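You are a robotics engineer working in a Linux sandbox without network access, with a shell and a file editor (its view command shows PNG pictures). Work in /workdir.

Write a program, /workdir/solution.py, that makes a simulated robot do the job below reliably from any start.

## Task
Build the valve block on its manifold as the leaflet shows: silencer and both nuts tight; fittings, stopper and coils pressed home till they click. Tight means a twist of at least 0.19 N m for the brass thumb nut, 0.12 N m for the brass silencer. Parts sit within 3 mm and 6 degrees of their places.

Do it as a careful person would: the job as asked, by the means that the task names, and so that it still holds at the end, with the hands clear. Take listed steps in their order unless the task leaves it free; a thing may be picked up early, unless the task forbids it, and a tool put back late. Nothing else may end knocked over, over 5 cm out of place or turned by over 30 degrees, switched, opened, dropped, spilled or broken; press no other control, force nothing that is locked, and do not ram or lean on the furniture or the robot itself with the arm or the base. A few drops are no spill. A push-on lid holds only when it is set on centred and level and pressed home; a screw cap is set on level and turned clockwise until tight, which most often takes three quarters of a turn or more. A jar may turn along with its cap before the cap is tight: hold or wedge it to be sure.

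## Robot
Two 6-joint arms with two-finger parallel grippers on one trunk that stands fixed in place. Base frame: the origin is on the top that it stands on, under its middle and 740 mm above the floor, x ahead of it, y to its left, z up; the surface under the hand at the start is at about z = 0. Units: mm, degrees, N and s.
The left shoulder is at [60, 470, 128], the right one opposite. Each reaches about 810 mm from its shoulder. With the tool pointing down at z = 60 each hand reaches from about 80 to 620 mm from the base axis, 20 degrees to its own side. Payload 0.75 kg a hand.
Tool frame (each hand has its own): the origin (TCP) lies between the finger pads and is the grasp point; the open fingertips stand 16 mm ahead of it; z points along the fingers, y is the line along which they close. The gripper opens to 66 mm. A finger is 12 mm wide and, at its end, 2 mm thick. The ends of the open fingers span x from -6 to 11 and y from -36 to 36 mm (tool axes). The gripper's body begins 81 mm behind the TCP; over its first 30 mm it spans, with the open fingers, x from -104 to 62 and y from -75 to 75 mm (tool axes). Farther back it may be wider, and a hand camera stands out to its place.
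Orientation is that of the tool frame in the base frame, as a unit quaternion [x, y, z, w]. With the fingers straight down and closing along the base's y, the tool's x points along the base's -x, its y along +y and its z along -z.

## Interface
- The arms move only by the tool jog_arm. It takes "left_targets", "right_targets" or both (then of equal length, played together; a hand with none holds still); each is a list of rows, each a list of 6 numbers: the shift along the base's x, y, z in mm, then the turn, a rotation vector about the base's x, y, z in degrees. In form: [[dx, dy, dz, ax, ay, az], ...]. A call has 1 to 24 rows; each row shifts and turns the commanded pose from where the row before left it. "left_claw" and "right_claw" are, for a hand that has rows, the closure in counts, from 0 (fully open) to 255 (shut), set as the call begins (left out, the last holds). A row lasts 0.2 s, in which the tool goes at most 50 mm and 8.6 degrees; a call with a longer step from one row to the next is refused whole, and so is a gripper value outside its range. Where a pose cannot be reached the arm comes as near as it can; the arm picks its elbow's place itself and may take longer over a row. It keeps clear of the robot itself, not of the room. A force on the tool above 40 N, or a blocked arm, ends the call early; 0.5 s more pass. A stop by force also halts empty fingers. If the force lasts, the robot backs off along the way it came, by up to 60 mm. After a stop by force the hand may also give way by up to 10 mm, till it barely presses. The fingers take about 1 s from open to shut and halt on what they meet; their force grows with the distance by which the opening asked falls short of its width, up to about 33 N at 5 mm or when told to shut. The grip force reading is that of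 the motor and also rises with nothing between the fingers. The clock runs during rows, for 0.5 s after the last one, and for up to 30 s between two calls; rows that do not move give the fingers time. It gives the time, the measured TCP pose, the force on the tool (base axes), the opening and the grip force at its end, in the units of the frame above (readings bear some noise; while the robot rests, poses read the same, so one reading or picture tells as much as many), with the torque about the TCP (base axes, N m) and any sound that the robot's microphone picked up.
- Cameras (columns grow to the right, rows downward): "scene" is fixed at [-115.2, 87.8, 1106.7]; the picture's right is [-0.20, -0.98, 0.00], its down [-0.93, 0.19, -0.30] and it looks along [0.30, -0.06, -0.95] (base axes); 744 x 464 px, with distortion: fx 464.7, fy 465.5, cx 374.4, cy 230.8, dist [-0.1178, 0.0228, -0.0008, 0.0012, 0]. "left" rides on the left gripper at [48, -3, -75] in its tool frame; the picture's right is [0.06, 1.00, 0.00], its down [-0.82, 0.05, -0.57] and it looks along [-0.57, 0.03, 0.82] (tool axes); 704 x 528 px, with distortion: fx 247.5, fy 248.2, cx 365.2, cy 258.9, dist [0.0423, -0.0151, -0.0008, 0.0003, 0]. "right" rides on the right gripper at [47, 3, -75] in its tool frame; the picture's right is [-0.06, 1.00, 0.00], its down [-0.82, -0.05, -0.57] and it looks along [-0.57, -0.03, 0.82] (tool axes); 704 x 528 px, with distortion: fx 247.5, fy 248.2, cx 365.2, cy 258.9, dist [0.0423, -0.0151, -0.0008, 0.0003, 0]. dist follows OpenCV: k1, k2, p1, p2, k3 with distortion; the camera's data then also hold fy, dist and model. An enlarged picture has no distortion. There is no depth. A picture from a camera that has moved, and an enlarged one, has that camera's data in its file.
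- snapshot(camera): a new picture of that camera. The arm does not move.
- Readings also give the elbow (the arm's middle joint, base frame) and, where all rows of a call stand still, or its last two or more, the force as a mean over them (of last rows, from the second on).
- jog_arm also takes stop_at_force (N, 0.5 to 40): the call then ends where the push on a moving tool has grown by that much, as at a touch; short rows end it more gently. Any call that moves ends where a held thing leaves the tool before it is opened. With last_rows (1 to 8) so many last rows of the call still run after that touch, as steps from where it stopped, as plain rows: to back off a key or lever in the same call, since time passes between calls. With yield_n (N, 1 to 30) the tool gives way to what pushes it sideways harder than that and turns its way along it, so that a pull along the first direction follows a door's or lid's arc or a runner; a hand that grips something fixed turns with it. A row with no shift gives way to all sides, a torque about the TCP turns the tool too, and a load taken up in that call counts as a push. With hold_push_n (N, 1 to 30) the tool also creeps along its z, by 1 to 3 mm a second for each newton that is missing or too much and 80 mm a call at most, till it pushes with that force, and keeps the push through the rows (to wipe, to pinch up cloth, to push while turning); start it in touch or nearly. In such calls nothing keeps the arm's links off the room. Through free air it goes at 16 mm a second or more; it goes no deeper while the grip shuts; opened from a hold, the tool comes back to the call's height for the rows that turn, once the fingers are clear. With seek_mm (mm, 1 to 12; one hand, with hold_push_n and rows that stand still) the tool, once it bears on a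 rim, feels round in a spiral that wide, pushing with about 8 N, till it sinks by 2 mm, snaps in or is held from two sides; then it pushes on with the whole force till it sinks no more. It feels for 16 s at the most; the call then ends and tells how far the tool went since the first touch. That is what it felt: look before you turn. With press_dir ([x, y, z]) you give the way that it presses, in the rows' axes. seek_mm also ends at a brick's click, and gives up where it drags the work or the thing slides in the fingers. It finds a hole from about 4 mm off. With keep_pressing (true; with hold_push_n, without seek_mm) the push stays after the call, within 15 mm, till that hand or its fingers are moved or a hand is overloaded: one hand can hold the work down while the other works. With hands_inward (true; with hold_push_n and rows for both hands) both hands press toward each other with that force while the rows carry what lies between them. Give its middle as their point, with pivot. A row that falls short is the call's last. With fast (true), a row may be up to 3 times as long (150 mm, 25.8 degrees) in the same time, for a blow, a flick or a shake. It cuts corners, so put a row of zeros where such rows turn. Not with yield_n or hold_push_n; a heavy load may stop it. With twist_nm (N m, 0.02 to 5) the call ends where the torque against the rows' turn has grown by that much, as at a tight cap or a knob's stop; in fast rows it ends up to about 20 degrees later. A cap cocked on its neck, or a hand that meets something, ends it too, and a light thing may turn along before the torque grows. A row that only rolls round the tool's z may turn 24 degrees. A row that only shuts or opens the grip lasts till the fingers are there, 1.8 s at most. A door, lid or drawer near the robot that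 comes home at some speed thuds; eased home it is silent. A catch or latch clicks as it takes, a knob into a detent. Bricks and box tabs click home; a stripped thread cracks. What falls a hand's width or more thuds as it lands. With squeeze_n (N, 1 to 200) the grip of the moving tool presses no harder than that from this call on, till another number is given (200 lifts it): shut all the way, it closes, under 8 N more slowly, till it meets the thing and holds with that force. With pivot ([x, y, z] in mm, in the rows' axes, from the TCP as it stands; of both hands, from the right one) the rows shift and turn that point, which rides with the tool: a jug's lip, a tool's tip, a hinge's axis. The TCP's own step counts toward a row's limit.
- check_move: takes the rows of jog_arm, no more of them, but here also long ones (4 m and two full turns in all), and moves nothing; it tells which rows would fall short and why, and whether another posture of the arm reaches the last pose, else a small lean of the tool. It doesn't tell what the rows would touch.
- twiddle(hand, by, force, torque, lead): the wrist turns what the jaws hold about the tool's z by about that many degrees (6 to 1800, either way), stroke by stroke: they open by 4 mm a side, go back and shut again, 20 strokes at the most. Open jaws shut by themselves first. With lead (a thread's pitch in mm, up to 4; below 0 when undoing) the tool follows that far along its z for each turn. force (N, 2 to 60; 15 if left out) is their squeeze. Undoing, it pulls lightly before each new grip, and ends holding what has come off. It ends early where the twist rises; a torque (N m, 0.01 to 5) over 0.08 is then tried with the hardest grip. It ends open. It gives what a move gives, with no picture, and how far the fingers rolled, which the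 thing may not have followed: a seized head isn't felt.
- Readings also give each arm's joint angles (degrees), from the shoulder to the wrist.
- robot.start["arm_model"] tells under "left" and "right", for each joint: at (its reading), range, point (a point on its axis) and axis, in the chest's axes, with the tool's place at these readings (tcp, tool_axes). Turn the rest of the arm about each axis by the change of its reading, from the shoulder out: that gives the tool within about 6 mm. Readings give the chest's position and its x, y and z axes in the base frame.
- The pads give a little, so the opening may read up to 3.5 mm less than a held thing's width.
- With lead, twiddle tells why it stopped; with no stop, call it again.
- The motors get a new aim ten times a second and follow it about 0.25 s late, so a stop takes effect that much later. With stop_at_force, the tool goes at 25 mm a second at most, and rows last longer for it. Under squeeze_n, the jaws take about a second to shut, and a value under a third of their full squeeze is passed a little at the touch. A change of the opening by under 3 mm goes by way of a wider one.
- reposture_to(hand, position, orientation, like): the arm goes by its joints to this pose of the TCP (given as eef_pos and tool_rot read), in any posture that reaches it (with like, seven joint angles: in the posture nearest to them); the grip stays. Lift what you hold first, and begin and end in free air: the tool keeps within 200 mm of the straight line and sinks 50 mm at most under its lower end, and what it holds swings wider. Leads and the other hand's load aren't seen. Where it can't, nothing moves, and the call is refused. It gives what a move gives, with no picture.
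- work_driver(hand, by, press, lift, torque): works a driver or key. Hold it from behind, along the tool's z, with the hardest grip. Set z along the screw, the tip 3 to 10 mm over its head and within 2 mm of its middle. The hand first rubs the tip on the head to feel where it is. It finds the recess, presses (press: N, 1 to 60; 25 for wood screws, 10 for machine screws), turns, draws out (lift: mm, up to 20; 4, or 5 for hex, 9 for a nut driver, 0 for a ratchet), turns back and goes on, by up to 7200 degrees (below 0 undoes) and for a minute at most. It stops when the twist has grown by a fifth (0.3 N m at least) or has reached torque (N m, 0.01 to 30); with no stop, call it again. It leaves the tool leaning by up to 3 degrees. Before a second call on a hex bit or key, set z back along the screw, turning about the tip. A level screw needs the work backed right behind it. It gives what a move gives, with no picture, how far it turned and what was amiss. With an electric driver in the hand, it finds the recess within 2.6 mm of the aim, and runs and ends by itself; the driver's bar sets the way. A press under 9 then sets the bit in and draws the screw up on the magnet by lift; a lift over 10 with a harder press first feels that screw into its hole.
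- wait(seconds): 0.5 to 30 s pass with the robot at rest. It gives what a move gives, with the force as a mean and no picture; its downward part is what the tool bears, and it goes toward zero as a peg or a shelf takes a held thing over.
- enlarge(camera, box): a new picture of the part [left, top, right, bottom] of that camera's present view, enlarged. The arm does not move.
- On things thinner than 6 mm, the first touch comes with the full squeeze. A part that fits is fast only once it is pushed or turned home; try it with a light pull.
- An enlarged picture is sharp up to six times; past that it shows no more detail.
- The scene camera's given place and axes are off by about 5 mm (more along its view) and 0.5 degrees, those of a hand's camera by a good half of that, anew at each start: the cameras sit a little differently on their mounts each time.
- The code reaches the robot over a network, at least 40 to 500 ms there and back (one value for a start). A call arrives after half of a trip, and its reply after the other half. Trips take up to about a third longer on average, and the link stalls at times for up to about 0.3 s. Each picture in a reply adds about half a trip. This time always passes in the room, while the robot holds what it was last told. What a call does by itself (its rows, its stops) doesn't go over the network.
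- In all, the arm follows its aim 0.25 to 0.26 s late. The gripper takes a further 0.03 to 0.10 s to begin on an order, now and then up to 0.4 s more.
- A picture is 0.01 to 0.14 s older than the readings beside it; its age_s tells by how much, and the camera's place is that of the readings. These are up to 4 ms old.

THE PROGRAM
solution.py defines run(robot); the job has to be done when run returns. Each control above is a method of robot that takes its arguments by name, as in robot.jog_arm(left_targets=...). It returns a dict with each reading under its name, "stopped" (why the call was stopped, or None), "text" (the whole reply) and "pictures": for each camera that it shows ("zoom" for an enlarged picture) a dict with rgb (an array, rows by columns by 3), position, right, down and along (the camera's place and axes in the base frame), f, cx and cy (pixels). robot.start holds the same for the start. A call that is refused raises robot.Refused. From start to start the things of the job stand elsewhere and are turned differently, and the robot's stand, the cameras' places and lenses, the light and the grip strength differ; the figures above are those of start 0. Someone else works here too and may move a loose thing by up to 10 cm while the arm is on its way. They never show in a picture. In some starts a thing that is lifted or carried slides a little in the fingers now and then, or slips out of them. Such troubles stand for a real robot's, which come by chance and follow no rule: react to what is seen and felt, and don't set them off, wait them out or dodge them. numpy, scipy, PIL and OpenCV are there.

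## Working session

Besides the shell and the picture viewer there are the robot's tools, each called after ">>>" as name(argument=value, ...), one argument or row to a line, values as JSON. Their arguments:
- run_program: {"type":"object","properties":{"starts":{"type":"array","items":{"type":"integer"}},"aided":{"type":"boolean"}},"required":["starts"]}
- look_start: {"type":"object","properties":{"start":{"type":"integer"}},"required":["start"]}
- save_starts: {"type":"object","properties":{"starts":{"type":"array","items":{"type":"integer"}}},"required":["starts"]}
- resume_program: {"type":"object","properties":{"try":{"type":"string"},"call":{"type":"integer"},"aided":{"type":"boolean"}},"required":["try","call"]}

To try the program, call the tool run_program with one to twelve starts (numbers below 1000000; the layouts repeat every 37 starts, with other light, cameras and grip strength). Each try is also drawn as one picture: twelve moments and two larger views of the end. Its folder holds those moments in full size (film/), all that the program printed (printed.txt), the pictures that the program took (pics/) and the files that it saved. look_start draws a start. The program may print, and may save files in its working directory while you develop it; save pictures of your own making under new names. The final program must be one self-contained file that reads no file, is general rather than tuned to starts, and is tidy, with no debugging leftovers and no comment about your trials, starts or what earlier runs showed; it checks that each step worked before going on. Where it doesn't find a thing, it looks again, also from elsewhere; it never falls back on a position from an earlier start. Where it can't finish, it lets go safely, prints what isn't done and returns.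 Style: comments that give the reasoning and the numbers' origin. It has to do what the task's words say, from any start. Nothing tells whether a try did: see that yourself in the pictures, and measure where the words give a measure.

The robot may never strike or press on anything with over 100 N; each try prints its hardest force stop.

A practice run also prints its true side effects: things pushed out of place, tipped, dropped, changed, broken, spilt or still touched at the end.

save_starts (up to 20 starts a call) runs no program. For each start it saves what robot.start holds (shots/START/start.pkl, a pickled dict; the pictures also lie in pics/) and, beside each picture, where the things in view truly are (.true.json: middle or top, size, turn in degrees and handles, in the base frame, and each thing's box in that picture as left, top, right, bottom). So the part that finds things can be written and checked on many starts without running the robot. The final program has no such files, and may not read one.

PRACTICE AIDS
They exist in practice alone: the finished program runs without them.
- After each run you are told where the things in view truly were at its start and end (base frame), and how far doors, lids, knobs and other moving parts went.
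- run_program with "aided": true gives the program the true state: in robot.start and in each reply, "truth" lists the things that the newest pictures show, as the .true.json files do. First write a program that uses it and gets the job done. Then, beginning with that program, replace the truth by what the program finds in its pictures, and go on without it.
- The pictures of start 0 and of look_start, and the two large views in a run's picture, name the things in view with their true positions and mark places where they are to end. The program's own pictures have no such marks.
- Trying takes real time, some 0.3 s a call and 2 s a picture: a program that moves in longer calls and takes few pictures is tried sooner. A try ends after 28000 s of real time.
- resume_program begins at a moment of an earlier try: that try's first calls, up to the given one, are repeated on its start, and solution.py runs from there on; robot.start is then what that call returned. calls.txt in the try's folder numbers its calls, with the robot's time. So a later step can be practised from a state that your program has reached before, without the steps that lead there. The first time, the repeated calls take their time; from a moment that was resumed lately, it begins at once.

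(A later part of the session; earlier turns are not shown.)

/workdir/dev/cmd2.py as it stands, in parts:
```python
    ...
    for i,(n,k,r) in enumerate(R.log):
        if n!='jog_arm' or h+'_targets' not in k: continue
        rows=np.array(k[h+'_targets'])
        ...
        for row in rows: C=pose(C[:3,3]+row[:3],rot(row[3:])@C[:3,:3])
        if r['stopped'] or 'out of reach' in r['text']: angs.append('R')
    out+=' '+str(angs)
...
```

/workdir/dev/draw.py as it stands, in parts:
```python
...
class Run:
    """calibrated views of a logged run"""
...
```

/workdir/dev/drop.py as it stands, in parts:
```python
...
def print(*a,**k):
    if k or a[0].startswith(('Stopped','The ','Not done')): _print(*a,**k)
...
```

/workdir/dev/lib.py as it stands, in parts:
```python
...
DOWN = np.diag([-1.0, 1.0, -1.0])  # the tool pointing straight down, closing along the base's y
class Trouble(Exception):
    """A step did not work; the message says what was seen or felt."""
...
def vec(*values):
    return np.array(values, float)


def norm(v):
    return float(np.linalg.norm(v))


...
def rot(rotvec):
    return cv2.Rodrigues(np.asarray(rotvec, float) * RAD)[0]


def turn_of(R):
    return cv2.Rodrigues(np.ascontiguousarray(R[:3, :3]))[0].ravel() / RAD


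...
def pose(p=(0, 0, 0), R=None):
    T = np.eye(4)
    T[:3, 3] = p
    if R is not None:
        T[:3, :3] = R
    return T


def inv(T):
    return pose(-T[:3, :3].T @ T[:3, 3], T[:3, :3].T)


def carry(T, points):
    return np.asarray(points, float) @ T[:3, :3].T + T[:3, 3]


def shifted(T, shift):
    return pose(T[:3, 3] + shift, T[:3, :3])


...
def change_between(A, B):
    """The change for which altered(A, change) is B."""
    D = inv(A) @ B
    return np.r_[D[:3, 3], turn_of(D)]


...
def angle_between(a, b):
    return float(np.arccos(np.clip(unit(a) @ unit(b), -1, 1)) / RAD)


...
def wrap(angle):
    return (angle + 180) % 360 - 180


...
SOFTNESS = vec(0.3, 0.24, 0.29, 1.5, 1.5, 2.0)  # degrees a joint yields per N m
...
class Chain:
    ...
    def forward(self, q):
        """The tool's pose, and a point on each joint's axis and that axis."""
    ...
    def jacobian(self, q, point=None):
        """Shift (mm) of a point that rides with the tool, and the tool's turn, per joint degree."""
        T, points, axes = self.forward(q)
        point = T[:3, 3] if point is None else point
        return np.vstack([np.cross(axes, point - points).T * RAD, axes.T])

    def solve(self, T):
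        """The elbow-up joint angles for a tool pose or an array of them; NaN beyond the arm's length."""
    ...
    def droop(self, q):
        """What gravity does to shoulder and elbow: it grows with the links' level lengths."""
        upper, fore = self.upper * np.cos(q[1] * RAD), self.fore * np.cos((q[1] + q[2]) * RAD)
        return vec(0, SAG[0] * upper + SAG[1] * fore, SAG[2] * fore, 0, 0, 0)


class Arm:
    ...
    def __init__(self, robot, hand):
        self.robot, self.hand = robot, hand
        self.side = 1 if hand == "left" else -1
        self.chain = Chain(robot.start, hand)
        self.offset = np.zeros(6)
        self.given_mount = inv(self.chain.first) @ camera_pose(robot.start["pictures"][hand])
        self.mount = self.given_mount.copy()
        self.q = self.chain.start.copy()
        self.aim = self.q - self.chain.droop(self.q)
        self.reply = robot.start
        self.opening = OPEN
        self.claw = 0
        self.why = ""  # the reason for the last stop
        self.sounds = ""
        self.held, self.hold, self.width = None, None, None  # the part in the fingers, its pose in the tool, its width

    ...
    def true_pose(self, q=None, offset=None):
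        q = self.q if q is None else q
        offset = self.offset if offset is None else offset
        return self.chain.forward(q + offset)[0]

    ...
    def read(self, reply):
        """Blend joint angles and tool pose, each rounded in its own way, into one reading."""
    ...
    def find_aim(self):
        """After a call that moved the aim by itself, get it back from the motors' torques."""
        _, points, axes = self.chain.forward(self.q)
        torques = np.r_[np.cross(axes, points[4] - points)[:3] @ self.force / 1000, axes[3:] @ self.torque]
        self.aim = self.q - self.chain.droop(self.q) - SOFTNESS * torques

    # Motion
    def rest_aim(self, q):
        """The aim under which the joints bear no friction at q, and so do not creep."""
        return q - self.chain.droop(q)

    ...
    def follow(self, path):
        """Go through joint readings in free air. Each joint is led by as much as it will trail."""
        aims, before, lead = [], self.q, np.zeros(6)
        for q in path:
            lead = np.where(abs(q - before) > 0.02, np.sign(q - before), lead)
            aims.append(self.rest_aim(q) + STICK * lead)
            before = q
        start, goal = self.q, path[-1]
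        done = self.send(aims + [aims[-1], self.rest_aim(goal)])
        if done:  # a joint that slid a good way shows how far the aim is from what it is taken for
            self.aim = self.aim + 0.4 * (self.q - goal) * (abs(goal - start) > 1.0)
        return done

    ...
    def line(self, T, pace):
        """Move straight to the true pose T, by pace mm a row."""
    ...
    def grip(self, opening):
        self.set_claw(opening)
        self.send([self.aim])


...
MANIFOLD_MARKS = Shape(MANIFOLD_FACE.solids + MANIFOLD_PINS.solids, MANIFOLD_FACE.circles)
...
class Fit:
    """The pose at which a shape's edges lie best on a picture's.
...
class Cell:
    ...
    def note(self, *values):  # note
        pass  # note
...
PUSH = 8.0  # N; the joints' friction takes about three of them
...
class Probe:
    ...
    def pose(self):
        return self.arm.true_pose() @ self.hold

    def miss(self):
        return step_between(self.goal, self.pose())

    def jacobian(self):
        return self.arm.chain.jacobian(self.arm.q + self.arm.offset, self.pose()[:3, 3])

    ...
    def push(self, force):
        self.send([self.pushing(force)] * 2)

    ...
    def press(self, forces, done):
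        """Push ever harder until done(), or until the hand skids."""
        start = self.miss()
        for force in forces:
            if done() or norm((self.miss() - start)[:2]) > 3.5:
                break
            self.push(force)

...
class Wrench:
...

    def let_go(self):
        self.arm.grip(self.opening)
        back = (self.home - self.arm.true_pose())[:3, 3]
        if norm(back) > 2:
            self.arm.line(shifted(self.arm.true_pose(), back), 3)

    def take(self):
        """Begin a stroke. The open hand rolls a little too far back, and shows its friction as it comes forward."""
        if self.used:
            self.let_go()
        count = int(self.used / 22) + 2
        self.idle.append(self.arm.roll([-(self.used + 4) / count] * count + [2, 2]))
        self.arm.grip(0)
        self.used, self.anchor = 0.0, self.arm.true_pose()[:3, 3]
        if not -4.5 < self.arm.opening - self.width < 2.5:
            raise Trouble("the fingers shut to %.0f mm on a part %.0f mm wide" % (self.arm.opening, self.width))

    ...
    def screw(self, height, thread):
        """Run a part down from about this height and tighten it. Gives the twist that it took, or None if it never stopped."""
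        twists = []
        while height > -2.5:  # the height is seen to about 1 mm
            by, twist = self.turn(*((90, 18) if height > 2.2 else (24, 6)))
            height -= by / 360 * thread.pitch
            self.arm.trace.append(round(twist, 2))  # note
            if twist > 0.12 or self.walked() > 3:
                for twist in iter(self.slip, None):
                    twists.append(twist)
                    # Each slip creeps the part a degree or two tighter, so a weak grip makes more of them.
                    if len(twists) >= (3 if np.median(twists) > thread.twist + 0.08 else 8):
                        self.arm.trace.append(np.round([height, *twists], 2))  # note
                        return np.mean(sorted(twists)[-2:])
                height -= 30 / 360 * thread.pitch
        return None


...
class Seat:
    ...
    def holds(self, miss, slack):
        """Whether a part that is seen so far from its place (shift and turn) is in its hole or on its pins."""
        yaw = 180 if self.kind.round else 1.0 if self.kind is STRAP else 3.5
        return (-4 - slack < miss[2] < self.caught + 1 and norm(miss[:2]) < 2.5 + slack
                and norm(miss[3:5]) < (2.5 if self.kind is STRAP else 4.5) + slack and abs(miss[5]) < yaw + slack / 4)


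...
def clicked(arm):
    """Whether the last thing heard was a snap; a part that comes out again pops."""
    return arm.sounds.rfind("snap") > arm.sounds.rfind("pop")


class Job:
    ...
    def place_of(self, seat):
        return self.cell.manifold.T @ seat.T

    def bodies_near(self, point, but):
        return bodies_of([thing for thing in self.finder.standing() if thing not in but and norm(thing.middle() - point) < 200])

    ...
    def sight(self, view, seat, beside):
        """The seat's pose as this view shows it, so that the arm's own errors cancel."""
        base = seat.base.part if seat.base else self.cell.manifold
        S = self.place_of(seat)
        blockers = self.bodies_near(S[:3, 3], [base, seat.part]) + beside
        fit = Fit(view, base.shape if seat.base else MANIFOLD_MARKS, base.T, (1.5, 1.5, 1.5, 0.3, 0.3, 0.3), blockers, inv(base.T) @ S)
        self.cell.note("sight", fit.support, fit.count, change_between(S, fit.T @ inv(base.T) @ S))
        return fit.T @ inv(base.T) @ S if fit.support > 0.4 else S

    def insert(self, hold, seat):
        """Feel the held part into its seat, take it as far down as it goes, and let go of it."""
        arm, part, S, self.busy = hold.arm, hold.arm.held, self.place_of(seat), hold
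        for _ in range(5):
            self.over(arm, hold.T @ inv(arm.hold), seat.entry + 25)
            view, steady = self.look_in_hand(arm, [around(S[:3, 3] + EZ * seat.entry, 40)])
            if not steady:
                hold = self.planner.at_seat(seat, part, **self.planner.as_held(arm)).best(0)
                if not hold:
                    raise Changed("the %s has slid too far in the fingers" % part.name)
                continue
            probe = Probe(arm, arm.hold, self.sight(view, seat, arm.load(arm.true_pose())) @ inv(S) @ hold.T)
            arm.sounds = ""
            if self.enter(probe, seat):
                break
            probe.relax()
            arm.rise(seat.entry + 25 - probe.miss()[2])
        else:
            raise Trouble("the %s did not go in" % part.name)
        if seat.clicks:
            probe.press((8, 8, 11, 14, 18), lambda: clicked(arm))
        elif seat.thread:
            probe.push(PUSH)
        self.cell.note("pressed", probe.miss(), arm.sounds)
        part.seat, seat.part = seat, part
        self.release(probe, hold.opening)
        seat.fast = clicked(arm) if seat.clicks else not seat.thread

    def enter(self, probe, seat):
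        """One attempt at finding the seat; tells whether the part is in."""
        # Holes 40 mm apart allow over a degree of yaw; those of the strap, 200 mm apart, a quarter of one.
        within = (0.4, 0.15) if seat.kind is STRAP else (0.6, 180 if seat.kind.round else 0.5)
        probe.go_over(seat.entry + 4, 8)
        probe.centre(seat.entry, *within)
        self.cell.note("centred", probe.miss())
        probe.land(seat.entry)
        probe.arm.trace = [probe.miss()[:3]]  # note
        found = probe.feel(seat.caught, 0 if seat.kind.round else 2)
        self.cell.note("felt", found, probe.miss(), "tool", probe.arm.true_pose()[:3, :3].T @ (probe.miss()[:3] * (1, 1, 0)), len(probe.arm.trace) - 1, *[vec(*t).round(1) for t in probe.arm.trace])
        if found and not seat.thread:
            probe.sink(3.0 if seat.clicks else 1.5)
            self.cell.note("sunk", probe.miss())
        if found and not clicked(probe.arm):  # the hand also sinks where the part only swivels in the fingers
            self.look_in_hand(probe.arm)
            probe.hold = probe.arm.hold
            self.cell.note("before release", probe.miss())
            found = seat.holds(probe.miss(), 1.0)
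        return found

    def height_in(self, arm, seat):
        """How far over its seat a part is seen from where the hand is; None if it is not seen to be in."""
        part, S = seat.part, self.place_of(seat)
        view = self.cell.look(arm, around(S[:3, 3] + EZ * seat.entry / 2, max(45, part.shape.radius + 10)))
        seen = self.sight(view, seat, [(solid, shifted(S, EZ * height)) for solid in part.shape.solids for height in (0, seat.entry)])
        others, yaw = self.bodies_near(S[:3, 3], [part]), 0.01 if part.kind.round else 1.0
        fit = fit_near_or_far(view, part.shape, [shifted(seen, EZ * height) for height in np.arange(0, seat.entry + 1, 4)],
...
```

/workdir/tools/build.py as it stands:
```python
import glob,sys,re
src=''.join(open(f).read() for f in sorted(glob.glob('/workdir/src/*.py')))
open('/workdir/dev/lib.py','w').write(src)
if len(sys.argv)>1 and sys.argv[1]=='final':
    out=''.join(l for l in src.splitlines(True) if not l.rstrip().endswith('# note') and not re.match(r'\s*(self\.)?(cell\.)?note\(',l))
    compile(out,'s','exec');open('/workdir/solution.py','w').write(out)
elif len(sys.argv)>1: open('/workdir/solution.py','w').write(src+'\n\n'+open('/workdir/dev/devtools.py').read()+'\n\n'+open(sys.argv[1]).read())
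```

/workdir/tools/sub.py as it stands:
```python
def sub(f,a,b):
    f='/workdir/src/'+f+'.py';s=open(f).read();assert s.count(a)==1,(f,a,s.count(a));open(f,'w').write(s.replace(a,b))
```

```bash
cd /workdir/dev && cat > cmd.py <<'E'
# cmd.py run hand a b: the controller's command (sum of rows) against the readings, in joints
from draw import *
import sys
R=Run(sys.argv[1]);h=sys.argv[2];a=R.A[h];C=a.chain.forward(a.rest_aim(a.chain.start))[0];C[:3,:3]=DOWN
for i,(n,k,r) in enumerate(R.log[:int(sys.argv[4])+1]):
    if n!='jog_arm' or h+'_targets' not in k: continue
    rows=np.array(k[h+'_targets']);ang=min(angle_between(s*rows[0,3:],C[:3,2]) for s in (1,-1)) if not rows[:,:3].any() and norm(rows[0,3:])>1 else -1
    for row in rows: C=pose(C[:3,3]+row[:3],rot(row[3:])@C[:3,:3])
    a.read(r)
    if r['stopped'] or 'out of reach' in r['text']: print(i,'RESET',r['stopped'],r['text'][-200:].replace('\n',' '));C=a.chain.forward(a.rest_aim(a.q))[0]
    if i>=int(sys.argv[3]) and len(rows)>3: print(i,len(rows),'o%.0f'%a.opening,carry(inv(R.M),a.true_pose()[:3,3]).round(1),'q',a.q[[1,2,5]].round(1),'cmd-rest',(a.chain.solve(C)-a.rest_aim(a.q)).round(1),'axis %.1f'%ang)
E
python3 cmd.py 029_start35 right 700 852 | cut -c1-170
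```

```text
702 5 o18 [-12.7  -4.9  81.9] q [-60.1  76.6 -43.6] cmd-rest [-0.3 -0.2 -1.   0.2  0.4 -0.2] axis -1.0
703 7 o18 [-12.   -5.1  81.9] q [-60.1  76.6 -43.5] cmd-rest [-0.2 -0.1 -1.1  0.1  0.4 -0.2] axis -1.0
704 7 o18 [-11.9  -5.   82. ] q [-60.1  76.6 -43.5] cmd-rest [-0.2 -0.1 -1.1  0.1  0.5 -0.1] axis -1.0
705 7 o18 [-12.4  -5.6  82.1] q [-60.1  76.6 -43.5] cmd-rest [-0.2 -0.  -1.1  0.1  0.3 -0.1] axis -1.0
706 4 o18 [-12.4  -5.2  80.1] q [-60.   76.8 -43.5] cmd-rest [-0.3  1.1 -1.2  0.2  0.7 -0.1] axis -1.0
708 12 o18 [-12.8  -5.7  75.5] q [-59.8  77.4 -43.6] cmd-rest [-0.3  0.9 -0.6  0.1  1.3  0.1] axis -1.0
709 12 o18 [-12.7  -6.   72.8] q [-59.7  77.8 -43.7] cmd-rest [-0.2  0.9 -0.5  0.1  1.1  0. ] axis -1.0
710 12 o18 [-12.8  -6.2  70.3] q [-59.6  78.1 -43.6] cmd-rest [-0.3  0.8 -0.5  0.1  1.1 -0.2] axis -1.0
711 12 o18 [-12.8  -6.4  65.8] q [-59.2  78.5 -43.6] cmd-rest [-0.3  0.6 -0.5  0.1  1.2 -0.2] axis -1.0
712 12 o18 [-12.7  -6.4  63. ] q [-59.   78.8 -43.6] cmd-rest [-0.2  0.7 -0.4  0.1  1.  -0.1] axis -1.0
713 4 o18 [-12.8  -6.3  58.9] q [-59.1  79.7 -44.2] cmd-rest [-0.3  0.1 -0.9  0.2  0.2 -0.2] axis -1.0
718 6 o24 [-12.8  -5.5 106.7] q [-62.1  74.8 -43.3] cmd-rest [-0.2  0.5 -1.3  0.1  0.6 -0.5] axis -1.0
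721 11 o66 [-146.8  -54.6   45.6] q [-75.7 106.3   1.1] cmd-rest [-0.6  0.5 -0.8  0.1  0.1 -0.1] axis -1.0
724 5 o42 [-145.4  -52.3    8.3] q [-71.1 108.6   1.2] cmd-rest [-0.7  0.4 -0.9 -0.1  0.4 -0.1] axis -1.0
725 6 o42 [-144.6  -51.5   -2.7] q [-69.5 109.1   1.5] cmd-rest [-0.7  0.2 -0.7  0.1  0.4 -0.4] axis -1.0
727 6 o25 [-144.6  -51.2   41.9] q [-74.5 105.6   1.4] cmd-rest [-0.4  0.2 -0.8 -0.1  0.4 -0. ] axis -1.0
728 14 o25 [-10.2 101.9 103.7] q [-38.5  36.2  -4.2] cmd-rest [-0.2  0.4 -2.2  0.1  1.3  0.2] axis -1.0
730 5 o25 [-12.8 101.2  84.2] q [-39.4  41.5  -4.3] cmd-rest [-0.2  0.2 -1.6 -0.   1.   0.1] axis -1.0
731 7 o25 [-12.1 100.4  86.3] q [-39.4  41.1  -4. ] cmd-rest [-0.2  0.4 -1.4  0.2  0.6 -0.1] axis -1.0
732 7 o25 [-12.4 100.5  86.6] q [-39.4  41.   -3.8] cmd-rest [-0.2  0.4 -1.8  0.2  0.9 -0.1] axis -1.0
733 7 o25 [-12.4 100.5  88. ] q [-39.4  40.8  -3.5] cmd-rest [-0.2  0.4 -1.5  0.   0.7 -0.1] axis -1.0
734 4 o25 [-12.1 100.1  82.9] q [-38.8  40.7  -3.5] cmd-rest [-0.2  1.3 -1.7  0.1  0.9  0.2] axis -1.0
736 12 o25 [-12.8 100.7  75.4] q [-38.4  41.3  -3.4] cmd-rest [-0.4  1.2 -1.5  0.1  1.7 -0. ] axis -1.0
741 6 o32 [-12.4 100.4 127.3] q [-38.2  31.1  -3.3] cmd-rest [-0.2  0.9 -1.3  0.1  0.4  0.1] axis -1.0
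744 14 o66 [-13.9 101.9 106.7] q [-38.8  36.1 -91.6] cmd-rest [-0.4  0.2 -1.3  0.1  0.6 -0.4] axis -1.0
745 13 o66 [-13.8 101.5  86.6] q [ -38.9   40.2 -159.7] cmd-rest [-0.5  0.7 -2.2 -0.   1.4 -0.3] axis -1.0
748 4 o34 [-12.8 100.8  71. ] q [ -39.2   43.7 -160. ] cmd-rest [-0.3  0.5 -1.  -0.   0.9 -0.1] axis -1.0
749 5 o34 [-14.   99.1  69.1] q [ -39.2   44.  -160.2] cmd-rest [-0.3  0.5 -1.4  0.   0.7  0.2] axis 0.4
751 6 o24 [-13.2 100.2  68.9] q [-39.5  44.6 -70. ] cmd-rest [-0.3  0.3 -1.   0.1  0.7 -0.1] axis 0.4
752 6 o24 [-13.  100.2  68.5] q [-39.5  44.8  19.7] cmd-rest [-0.3  0.2 -1.  -0.   0.7  0.4] axis 0.4
753 6 o24 [-13.1 100.1  68.3] q [-39.5  44.8 109.8] cmd-rest [-0.3  0.7 -2.   0.1  1.7  0.4] axis 0.4
754 4 o24 [-13.2 100.   68.2] q [-39.5  44.8 163.8] cmd-rest [-0.3  0.9 -2.2  0.2  2.   0.3] axis 0.4
756 19 o34 [-15.1  98.9  71.8] q [ -39.6   44.2 -160.3] cmd-rest [-0.4  0.9 -1.6  0.1  0.6  0.3] axis 0.4
758 6 o25 [-14.6 101.9  71.5] q [-39.7  44.5 -70.5] cmd-rest [-0.5  0.5 -0.9 -0.1  0.8  0.4] axis 0.4
760 4 o34 [-14.1  96.9  63.4] q [-40.3  47.  -71. ] cmd-rest [-0.2  0.3 -1.8  0.1  1.   0. ] axis -1.0
761 9 o34 [-14.8  97.8  71.3] q [ -40.1   45.3 -161.2] cmd-rest [-0.3  1.2 -1.8  0.1  0.9  0. ] axis 0.8
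771 6 o25 [-13.5 102.1  71. ] q [-40.7  46.3 -38.9] cmd-rest [-0.3  0.7 -1.  -0.3  1.3  0.1] axis 0.8
773 4 o34 [-13.3 101.2  63.9] q [-40.8  48.  -39. ] cmd-rest [-0.4 -0.3 -1.1  0.1  0.9 -0.1] axis -1.0
774 10 o34 [-14.2 100.7  72.4] q [ -40.8   46.4 -161.5] cmd-rest [-0.4  0.8 -1.4  0.1  0.7  0.1] axis 0.8
784 6 o24 [-13.4  99.8  71.9] q [-41.8  48.2 -39.4] cmd-rest [-0.2  0.7 -1.3 -0.1  0.6  0.2] axis 0.8
785 6 o25 [-13.5 100.   71.7] q [-41.4  47.5  51. ] cmd-rest [-0.3  1.1 -2.   0.   1.4  0.3] axis 0.8
786 6 o24 [-13.3 100.1  71.6] q [-40.6  46.1 140.7] cmd-rest [-0.4  1.  -1.8  0.3  1.2  0.2] axis 0.8
789 4 o34 [-13.6  99.   74.3] q [-40.5  45.4 162.6] cmd-rest [-0.4  1.2 -1.8  0.3  0.8 -0. ] axis -1.0
790 19 o34 [-14.2 100.3  74.2] q [ -40.9   46.2 -161.9] cmd-rest [-0.4  1.2 -1.8 -0.   1.   0. ] axis 1.5
792 6 o25 [-13.6 100.3  73.6] q [-42.2  48.6 -72.3] cmd-rest [-0.2  0.6 -0.8 -0.3  0.1  0.4] axis 1.5
793 6 o24 [-12.6 100.3  73. ] q [-42.5  49.3  18.8] cmd-rest [-0.3  1.1 -1.9  0.1  1.4  0.4] axis 1.5
794 6 o24 [-12.6  99.1  72.8] q [-40.6  45.9 109. ] cmd-rest [-0.3  1.1 -1.9  0.3  1.1  0.1] axis 1.5
795 4 o24 [-13.3  99.   72.8] q [-40.2  45.2 162.2] cmd-rest [-0.4  1.  -1.7  0.4  0.7  0.3] axis 1.5
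797 4 o34 [-15.3  96.1  65.8] q [-39.2  44.7 162.3] cmd-rest [-0.3  0.7 -1.8  0.3  0.6 -0.2] axis -1.0
798 19 o34 [-12.8  97.9  69.9] q [ -39.9   45.1 -162.4] cmd-rest [-0.1  0.9 -1.3  0.1  1.   0.1] axis 1.5
800 6 o25 [-14.1 100.8  69.7] q [-41.2  47.6 -72.3] cmd-rest [-0.3  0.3 -0.4 -0.2  0.6 -0.1] axis 1.5
801 6 o24 [-12.  100.8  69. ] q [-41.5  48.2  18.4] cmd-rest [-0.2  0.7 -1.3 -0.1  1.8  0.3] axis 1.5
802 6 o24 [-12.2  98.9  68.7] q [-39.9  45.4 108.7] cmd-rest [-0.3  1.1 -1.9  0.4  1.9 -0. ] axis 1.5
803 4 o24 [-13.5  98.6  69. ] q [-39.4  44.4 162. ] cmd-rest [-0.4  0.9 -1.5  0.5  1.2  0. ] axis 1.5
805 19 o33 [-14.   96.7  70.3] q [ -40.1   45.5 -162.2] cmd-rest [-0.2  1.1 -1.7  0.3  0.9 -0.1] axis 1.5
807 6 o25 [-15.2 102.2  70.1] q [-41.6  48.2 -72.2] cmd-rest [-0.5  0.7 -1.  -0.3  1.4 -0.1] axis 1.5
809 4 o34 [-14.2  97.5  62.1] q [-42.8  52.  -73.1] cmd-rest [-0.3  0.1 -1.5  0.3  1.1 -0.2] axis -1.0
810 9 o34 [-16.6  97.5  70.3] q [ -41.    47.1 -163.9] cmd-rest [-0.4  1.1 -1.7  0.1  0.6  0.2] axis 2.4
820 6 o25 [-13.6 103.3  69.4] q [-43.2  51.2 -40.5] cmd-rest [-0.4  0.3 -0.5 -0.2  1.4  0. ] axis 2.4
822 4 o33 [-11.4 100.9  67.9] q [-44.8  54.4 -40.5] cmd-rest [-0.1 -0.1 -1.2 -0.2  0.7 -0.2] axis -1.0
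823 10 o33 [-13.9 101.2  75.1] q [ -42.2   48.4 -164.2] cmd-rest [-0.5  1.2 -1.9  0.1  0.9  0. ] axis 3.1
833 6 o25 [-13.   97.2  73.6] q [-45.4  54.3 -40.6] cmd-rest [-0.   0.6 -1.1 -0.2 -0.7 -0.1] axis 3.1
834 5 o24 [-14.2  97.7  73.6] q [-45.4  54.4 -16.4] cmd-rest [-0.2  0.9 -1.8 -0.1  0.1  0.4] axis 3.1
836 4 o34 [ -8.8 102.2  70.5] q [-45.4  55.2 -15. ] cmd-rest [-0.   0.  -1.6  0.   1.1 -0.5] axis -1.0
837 11 o34 [-11.1 103.3  79.5] q [ -43.1   49.2 -163.8] cmd-rest [-0.4  1.1 -1.5  0.3  0.7 -0.2] axis 3.1
840 6 o8 [ -3.  106.8 135.5] q [ -39.6   32.3 -163.4] cmd-rest [-0.5  1.  -1.8  0.4  0.7 -0.4] axis -1.0
843 6 o66 [ -9.9 104.   78.7] q [ -35.8   36.1 -160.4] cmd-rest [-0.4  0.9 -1.9  0.2  1.1 -0.4] axis -1.0
846 5 o34 [-12. 100.  54.] q [ -36.8   42.6 -160.3] cmd-rest [-0.2  0.1 -1.3  0.2  1.  -0.5] axis -1.0
847 5 o34 [-12.2  99.9  54.1] q [ -36.8   42.6 -160.6] cmd-rest [-0.2  0.1 -1.3  0.2  0.9 -0.1] axis 1.1
850 6 o34 [-13.   99.6  96.4] q [ -36.5   34.  -160.8] cmd-rest [-0.5  1.3 -2.4  0.3  1.2 -0.5] axis -1.0
```

```bash
cd /workdir/dev && cat > cmd3.py <<'E'
# fit the first command's offset from the ends of free moves
from draw import *
import sys
D=[]
for d in sorted(glob.glob('/workdir/runs/%s*'%sys.argv[1])):
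  R=Run(d.split('/')[-1])
  for h,a in R.A.items():
    C0=a.chain.forward(a.rest_aim(a.chain.start))[0];C=C0.copy();C[:3,:3]=DOWN;before=a.chain.start;rec=[]
    for i,(n,k,r) in enumerate(R.log):
        if n!='jog_arm' or h+'_targets' not in k: continue
        rows=np.array(k[h+'_targets'])
        for row in rows: C=pose(C[:3,3]+row[:3],rot(row[3:])@C[:3,:3])
        if r['stopped'] or 'out of reach' in r['text']: break
        a.read(r);q=a.q
        if len(rows)>3 and not rows[-2].any() and rows[:,:3].any():
            c=a.chain.solve(C);e=q-c-a.chain.droop(q);rec.append((i,q,e,abs(q-before)>1,np.sign(q-before),a.chain.jacobian(c),C[:3,:3]))
        before=q
    A=[];b=[];J=[]
    for i,q,e,m,sg,Jc,Rc in rec:
        G=np.linalg.inv(Jc)@np.block([[np.eye(3),np.zeros((3,3))],[np.zeros((3,3)),Rc]])
        A+=list(G[m]);b+=list(e[m]);J+=list(np.flatnonzero(m))
    A,b,J=map(np.array,(A,b,J));w=np.ones(len(b))
    for _ in range(5): x=np.linalg.lstsq(A*w[:,None],b*w,rcond=None)[0];res=b-A@x;w=1/np.sqrt(1+(res/.25)**2)
    print(d.split('_')[-1],h[0],len(rec),'first',a.chain.first[:3,3].round(1),'d',x.round(2),'true C0',(C0[:3,3]+x[:3]).round(1),'rms',vec(*[np.sqrt(np.mean(res[J==j]**2)) for j in range(6)]).round(2),'mean',vec(*[np.mean(res[J==j]) for j in (1,2,4)]).round(2))
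    D.append((d,h,rec,x))
pickle.dump(D,open('/tmp/cmd3.pkl','wb'))
E
python3 cmd3.py 029
```

```text
start1 l 86 first [305.5 179.2 294.3] d [-0.73 -0.17 -0.7   0.67  0.02  0.59] true C0 [304.1 179.8 301.3] rms [0.31 0.39 0.43 0.67 0.37 0.65] mean [0.11 0.02 0.  ]
start1 r 124 first [ 396.4 -471.3  287.7] d [ 0.03  0.44 -1.84 -0.03  0.28  0.05] true C0 [ 396.  -470.9  292.4] rms [0.23 0.22 0.33 0.26 0.24 0.34] mean [ 0.04  0.02 -0.02]
start12 l 87 first [314.5 162.5 283.8] d [ 1.21  1.32 -1.36 -0.42 -0.17  0.24] true C0 [315.1 164.6 290.8] rms [0.24 0.27 0.34 0.42 0.29 0.35] mean [0.04 0.05 0.03]
start12 r 125 first [ 396.4 -470.9  277.5] d [-0.48 -0.5   0.14  0.25 -0.12 -0.06] true C0 [ 395.7 -471.4  284.2] rms [0.28 0.35 0.51 0.51 0.43 0.77] mean [ 0.03  0.06 -0.02]
start22 l 144 first [294.8 196.6 275.3] d [ 0.9  -2.15 -0.98  0.32 -0.49 -0.32] true C0 [295.5 194.8 281.6] rms [0.19 0.29 0.26 0.4  0.26 0.44] mean [0.07 0.02 0.05]
start22 r 87 first [338.9 -94.4 244.7] d [ 0.31 -0.44  0.1  -0.05  0.03 -0.4 ] true C0 [338.7 -95.5 255.5] rms [0.2  0.23 0.28 0.16 0.22 0.26] mean [0.05 0.   0.02]
start30 l 81 first [330.6 124.6 244.6] d [-0.6   0.57 -1.02  0.48 -0.66  0.89] true C0 [329.7 125.5 253.3] rms [0.26 0.4  0.63 0.6  0.44 0.71] mean [ 0.15 -0.13  0.09]
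start30 r 103 first [ 325.6 -135.3  245.5] d [ 0.51 -0.52 -0.74 -0.05  0.17 -0.16] true C0 [ 325.9 -136.1  254.1] rms [0.24 0.24 0.25 0.21 0.2  0.25] mean [ 0.05 -0.    0.01]
start32 l 107 first [268.2 108.6 294.5] d [-0.26 -0.35 -2.43 -0.2   0.55  0.65] true C0 [267.2 109.6 300.9] rms [0.3  0.36 0.37 0.48 0.34 0.36] mean [-0.    0.07  0.08]
start32 r 118 first [ 321.2 -147.1  283.9] d [-0.64 -0.37 -0.29  0.17 -0.1  -0.2 ] true C0 [ 319.8 -148.4  292.4] rms [0.19 0.26 0.27 0.25 0.22 0.29] mean [0.07 0.04 0.02]
start33 l 123 first [318.7 154.2 289.5] d [-0.61 -1.24 -0.46 -0.25 -0.29  0.47] true C0 [317.3 154.  297.6] rms [0.3  0.29 0.34 0.35 0.25 0.31] mean [0.01 0.02 0.03]
start33 r 75 first [344.1 -72.7 244.1] d [ 0.33 -0.19  0.5  -0.    0.04 -0.51] true C0 [343.8 -73.8 256. ] rms [0.18 0.27 0.35 0.24 0.3  0.21] mean [-0.02  0.    0.07]
start34 l 106 first [317.4 155.8 245.8] d [ 0.19 -0.29  0.07 -0.32 -0.73 -0.03] true C0 [317.5 155.6 254.5] rms [0.26 0.36 0.39 0.36 0.4  0.36] mean [ 0.09  0.07 -0.  ]
start34 r 127 first [ 327.5 -129.7  245.5] d [-0.18 -0.45 -0.69 -0.14 -0.02 -0.35] true C0 [ 327.1 -130.5  254.3] rms [0.22 0.38 0.48 0.24 0.33 0.21] mean [0.09 0.04 0.  ]
start35 l 77 first [319.2 150.7 245.7] d [ 0.45  0.21 -1.54 -0.3   0.03  0.28] true C0 [319.6 151.1 253. ] rms [0.27 0.44 0.47 0.21 0.28 0.22] mean [ 0.07 -0.04  0.01]
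start35 r 179 first [ 312.5 -164.9  283.8] d [-2.48 -1.07 -2.07  0.04  0.11 -0.23] true C0 [ 309.4 -166.7  290. ] rms [0.26 0.29 0.42 0.29 0.31 0.4 ] mean [ 0.08  0.01 -0.01]
 ** On entry to DLASCL parameter number  4 had an illegal value
 ** On entry to DLASCL parameter number  4 had an illegal valueTraceback (most recent call last):
  File "/workdir/dev/cmd3.py", line 23, in <module>
    for _ in range(5): x=np.linalg.lstsq(A*w[:,None],b*w,rcond=None)[0];res=b-A@x;w=1/np.sqrt(1+(res/.25)**2)
                         ~~~~~~~~~~~~~~~^^^^^^^^^^^^^^^^^^^^^^^^^^^^
    x, resids, rank, s = _umath_linalg.lstsq(a, b, rcond,
                         ~~~~~~~~~~~~~~~~~~~^^^^^^^^^^^^^
                                             signature=signature)
                                             ^^^^^^^^^^^^^^^^^^^^
    raise LinAlgError("SVD did not converge in Linear Least Squares")
numpy.linalg.LinAlgError: SVD did not converge in Linear Least Squares
```

```bash
cd /workdir/dev && cat > cmd4.py <<'E'
# replay: which way of correcting the believed aim predicts the ends of free moves best
from draw import *
import sys
D=[]
for d in sorted(glob.glob('/workdir/runs/029*')+glob.glob('/workdir/runs/027*')):
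  R=Run(d.split('/')[-1])
  for h,a in R.A.items():
    C=a.chain.forward(a.rest_aim(a.chain.start))[0];before=a.chain.start;rec=[]
    for i,(n,k,r) in enumerate(R.log):
        if n!='jog_arm' or h+'_targets' not in k: continue
        rows=np.array(k[h+'_targets'])
        for row in rows: C=pose(C[:3,3]+row[:3],rot(row[3:])@C[:3,:3])
        if r['stopped'] or 'out of reach' in r['text']: break
        a.read(r);q=a.q
        if len(rows)>2 and abs(rows[-2]).max()<.002 and abs(rows[-1,:3]).max()>0.01 and not np.isnan(a.chain.solve(C)).any(): rec.append((i,q,C.copy(),abs(q-before)>1,np.sign(q-before),norm(rows[:,:3].sum(0))))
        before=q
    D.append((a,rec))
def trial(mode,s=1,so=.1,g=.4):
    out=[];E=[]
    for a,rec in D:
        dp=np.zeros(3);dR=np.eye(3);u=2.5*s;ch=a.chain
        for i,q,C,m,sg,L in rec:
            B=pose(C[:3,3]+dp,C[:3,:3]@dR);aim=ch.solve(B)
            if np.isnan(aim).any(): continue
            e=q-aim-ch.droop(q);e[3:]=wrap(e[3:]);J=ch.jacobian(q)
            if L>20: out.append(np.r_[(J@e)[:3],norm(turn_of(dR))]);E.append(np.where(m,e*sg,np.nan))
            if mode=='old': aim=aim+g*e*m
            elif mode=='new':
                sp=u*vec(1,1,1,so,so,so);G=np.linalg.inv(J)[m]*sp/.35
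                aim=aim+np.linalg.solve(J,sp*np.linalg.solve(G.T@G+np.eye(6),G.T@np.clip(e[m],-1.5,1.5)/.35));u=max(s,.8*u)
            B=ch.forward(aim)[0];dp=B[:3,3]-C[:3,3];dR=C[:3,:3].T@B[:3,:3]
    o=np.array(out);n=np.linalg.norm(o[:,:3],axis=1)
    print(mode,s,so,g,len(o),'rms',np.sqrt((o**2).mean(0)).round(2),'z mean %.2f'%o[:,2].mean(),'pct',np.percentile(n,[50,90,99,100]).round(1),'max turn %.1f'%o[:,3].max(),'signed',np.nanmedian(E,0).round(2))
trial('none');trial('old');trial('old',g=.15)
for s in (.3,.6,1,2): trial('new',s)
trial('new',.6,.03);trial('new',.6,.2)
E
python3 cmd4.py
```

```text
none 1 0.1 0.4 4329 rms [1.51 1.45 2.75 0.  ] z mean -1.36 pct [ 2.6  5.3  8.7 14.6] max turn 0.0 signed [ 0.06 -0.05 -0.04 -0.03 -0.   -0.05]
old 1 0.1 0.4 4329 rms [1.25 1.13 2.56 0.54] z mean -0.22 pct [ 2.2  4.7  8.2 12.1] max turn 1.9 signed [ 0.07 -0.05 -0.06  0.06 -0.02 -0.  ]
old 1 0.1 0.15 4329 rms [1.18 1.08 2.36 0.45] z mean -0.31 pct [ 2.1  4.3  7.6 12.2] max turn 1.6 signed [ 0.06 -0.06 -0.05  0.04 -0.01 -0.02]
new 0.3 0.1 0.4 4329 rms [1.32 1.25 2.51 0.16] z mean -0.98 pct [ 2.3  4.8  8.2 15.2] max turn 0.7 signed [ 0.07 -0.06 -0.05 -0.   -0.   -0.05]
new 0.6 0.1 0.4 4329 rms [1.34 1.21 2.42 0.27] z mean -0.79 pct [ 2.2  4.6  7.9 14.8] max turn 1.0 signed [ 0.07 -0.06 -0.05  0.01 -0.01 -0.04]
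new 1 0.1 0.4 4329 rms [1.31 1.18 2.39 0.36] z mean -0.63 pct [ 2.2  4.5  7.8 14. ] max turn 1.3 signed [ 0.07 -0.05 -0.05  0.01 -0.01 -0.03]
new 2 0.1 0.4 4329 rms [1.28 1.18 2.43 0.46] z mean -0.42 pct [ 2.2  4.6  8.1 12.7] max turn 1.6 signed [ 0.08 -0.04 -0.05  0.04 -0.01 -0.01]
new 0.6 0.03 0.4 4329 rms [1.53 1.41 2.5  0.05] z mean -0.89 pct [ 2.4  4.9  8.2 16.5] max turn 0.2 signed [ 0.07 -0.06 -0.06 -0.02 -0.01 -0.04]
new 0.6 0.2 0.4 4329 rms [1.24 1.12 2.37 0.41] z mean -0.68 pct [ 2.1  4.4  7.8 13.7] max turn 1.4 signed [ 0.07 -0.05 -0.05  0.01 -0.01 -0.03]
```

```bash
cd /workdir/tools && cat sub.py && cat > /tmp/e1.py <<'E'
import sys;sys.path.insert(0,'/workdir/tools')
from sub import sub
sub('b_arm','''        self.aim = self.q - self.chain.droop(self.q)
        self.reply = robot.start
''','''        self.aim = self.q - self.chain.droop(self.q)
        self.unsure = 2.5  # mm by which the controller's own aim may differ from that
        self.reply = robot.start
''')
sub('b_arm','''        self.aim = self.q - self.chain.droop(self.q) - SOFTNESS * torques
''','''        self.aim, self.unsure = self.q - self.chain.droop(self.q) - SOFTNESS * torques, 6.0

    def correct_aim(self, errors, slid):
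        """Joints that slid a good way end where they were led, give or take 0.35 degrees; the rest is the aim's error.

        The controller adds up steps of the tool, so that error is a pose and not a set of joint angles.
        """
        doubt = np.linalg.inv(self.chain.jacobian(self.aim)) * self.unsure * vec(1, 1, 1, 0.1, 0.1, 0.1)
        share = np.linalg.solve(doubt[slid].T @ doubt[slid] + 0.35 ** 2 * np.eye(6), doubt[slid].T @ np.clip(errors[slid], -1.5, 1.5))
        self.aim, self.unsure = self.aim + doubt @ share, max(1.0, 0.8 * self.unsure)
''')
sub('b_arm','''        if done:  # a joint that slid a good way shows how far the aim is from what it is taken for
            self.aim = self.aim + 0.4 * (self.q - goal) * (abs(goal - start) > 1.0)
''','''        if done:
            self.correct_aim(self.q - goal, (abs(goal - start) > 1.0) & (abs(self.q - start) > 1.0))
''')
sub('h_feel','''    def let_go(self):
        self.arm.grip(self.opening)
        back = (self.home - self.arm.true_pose())[:3, 3]
        if norm(back) > 2:
            self.arm.line(shifted(self.arm.true_pose(), back), 3)
''','''    def come_back(self, sideways):
        """Return to the part if the hand is off by so much. The heads are 12 mm high, so height matters less."""
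        back = (self.home - self.arm.true_pose())[:3, 3]
        if norm(back[:2]) > sideways or abs(back[2]) > 4:
            self.arm.line(shifted(self.arm.true_pose(), back), 3)

    def let_go(self):
        self.arm.grip(self.opening)
        self.come_back(2.0)
''')
sub('h_feel','''count + [2, 2]))
        self.arm.grip(0)
''','''count + [2, 2]))
        self.come_back(4.0)
        self.arm.grip(0)
''')
sub('h_feel','''                    if len(twists) >= (3 if np.median(twists) > thread.twist + 0.08 else 8):
''','''                    if len(twists) >= np.interp(np.median(twists) - thread.twist, (0, 0.1), (14, 3)):
''')
sub('i_job','''        base = seat.base.part if seat.base else self.cell.manifold
        S = self.place_of(seat)
        blockers = self.bodies_near(S[:3, 3], [base, seat.part]) + beside
        fit = Fit(view, base.shape if seat.base else MANIFOLD_MARKS, base.T, (1.5, 1.5, 1.5, 0.3, 0.3, 0.3), blockers, inv(base.T) @ S)
        self.cell.note("sight", fit.support, fit.count, change_between(S, fit.T @ inv(base.T) @ S))
        return fit.T @ inv(base.T) @ S if fit.support > 0.4 else S
''','''        S = seen = self.place_of(seat)
        steps = [(self.cell.manifold, MANIFOLD_MARKS, (1.5, 1.5, 1.5, 0.3, 0.3, 0.3))]
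        if seat.base:  # a valve has a little play on its pins, but is too small to tell its own distance
            steps.append((seat.base.part, seat.base.kind.shape, (1, 1, 0.1, 0.1, 0.1, 0.3)))
        for base, shape, spread in steps:
            place = inv(base.T) @ S
            fit = Fit(view, shape, seen @ inv(place), spread, self.bodies_near(S[:3, 3], [base, seat.part]) + beside, place)
            self.cell.note("sight", fit.support, fit.count, change_between(S, fit.T @ place))
            seen = fit.T @ place if fit.support > 0.4 else seen
        return seen
''')
sub('i_job','''            raise Trouble("the %s did not go in" % part.name)
        if seat.clicks:
            probe.press((8, 8, 11, 14, 18), lambda: clicked(arm))
        elif seat.thread:
            probe.push(PUSH)
        self.cell.note("pressed", probe.miss(), arm.sounds)
''','''            raise Trouble("the %s did not go in" % part.name)
''')
sub('i_job','''            found = seat.holds(probe.miss(), 1.0)
        return found
''','''            found = seat.holds(probe.miss(), 1.0)
        if found and seat.clicks:  # one that stays high and silent stands on a rim, and would fall if let go
            probe.press((8, 8, 11, 14, 18), lambda: clicked(probe.arm))
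            found = clicked(probe.arm) or probe.miss()[2] < seat.entry / 2 - 1
        elif found and seat.thread:
            probe.push(PUSH)
        self.cell.note("pressed", found, probe.miss(), probe.arm.sounds)
        return found
''')
E
python3 /tmp/e1.py && cd /workdir && python3 tools/build.py && cd dev && grep -h " pressed" ../runs/02[579]*/notes.txt | grep -v snap | awk '{print $0}' | sed 's/.*pressed//' | tr -d '[]' | awk '{printf "%.0f\n",$3}' | sort -n | uniq -c | tr '\n' ';'
```

```text
def sub(f,a,b):
    f='/workdir/src/'+f+'.py';s=open(f).read();assert s.count(a)==1,(f,a,s.count(a));open(f,'w').write(s.replace(a,b))
      1 -2;     26 -1;     73 -0;     86 0;     84 1;     41 2;      9 3;     32 4;      4 5;     32 6;     35 7;      4 8;      1 9;      1 10;      1 12;
```

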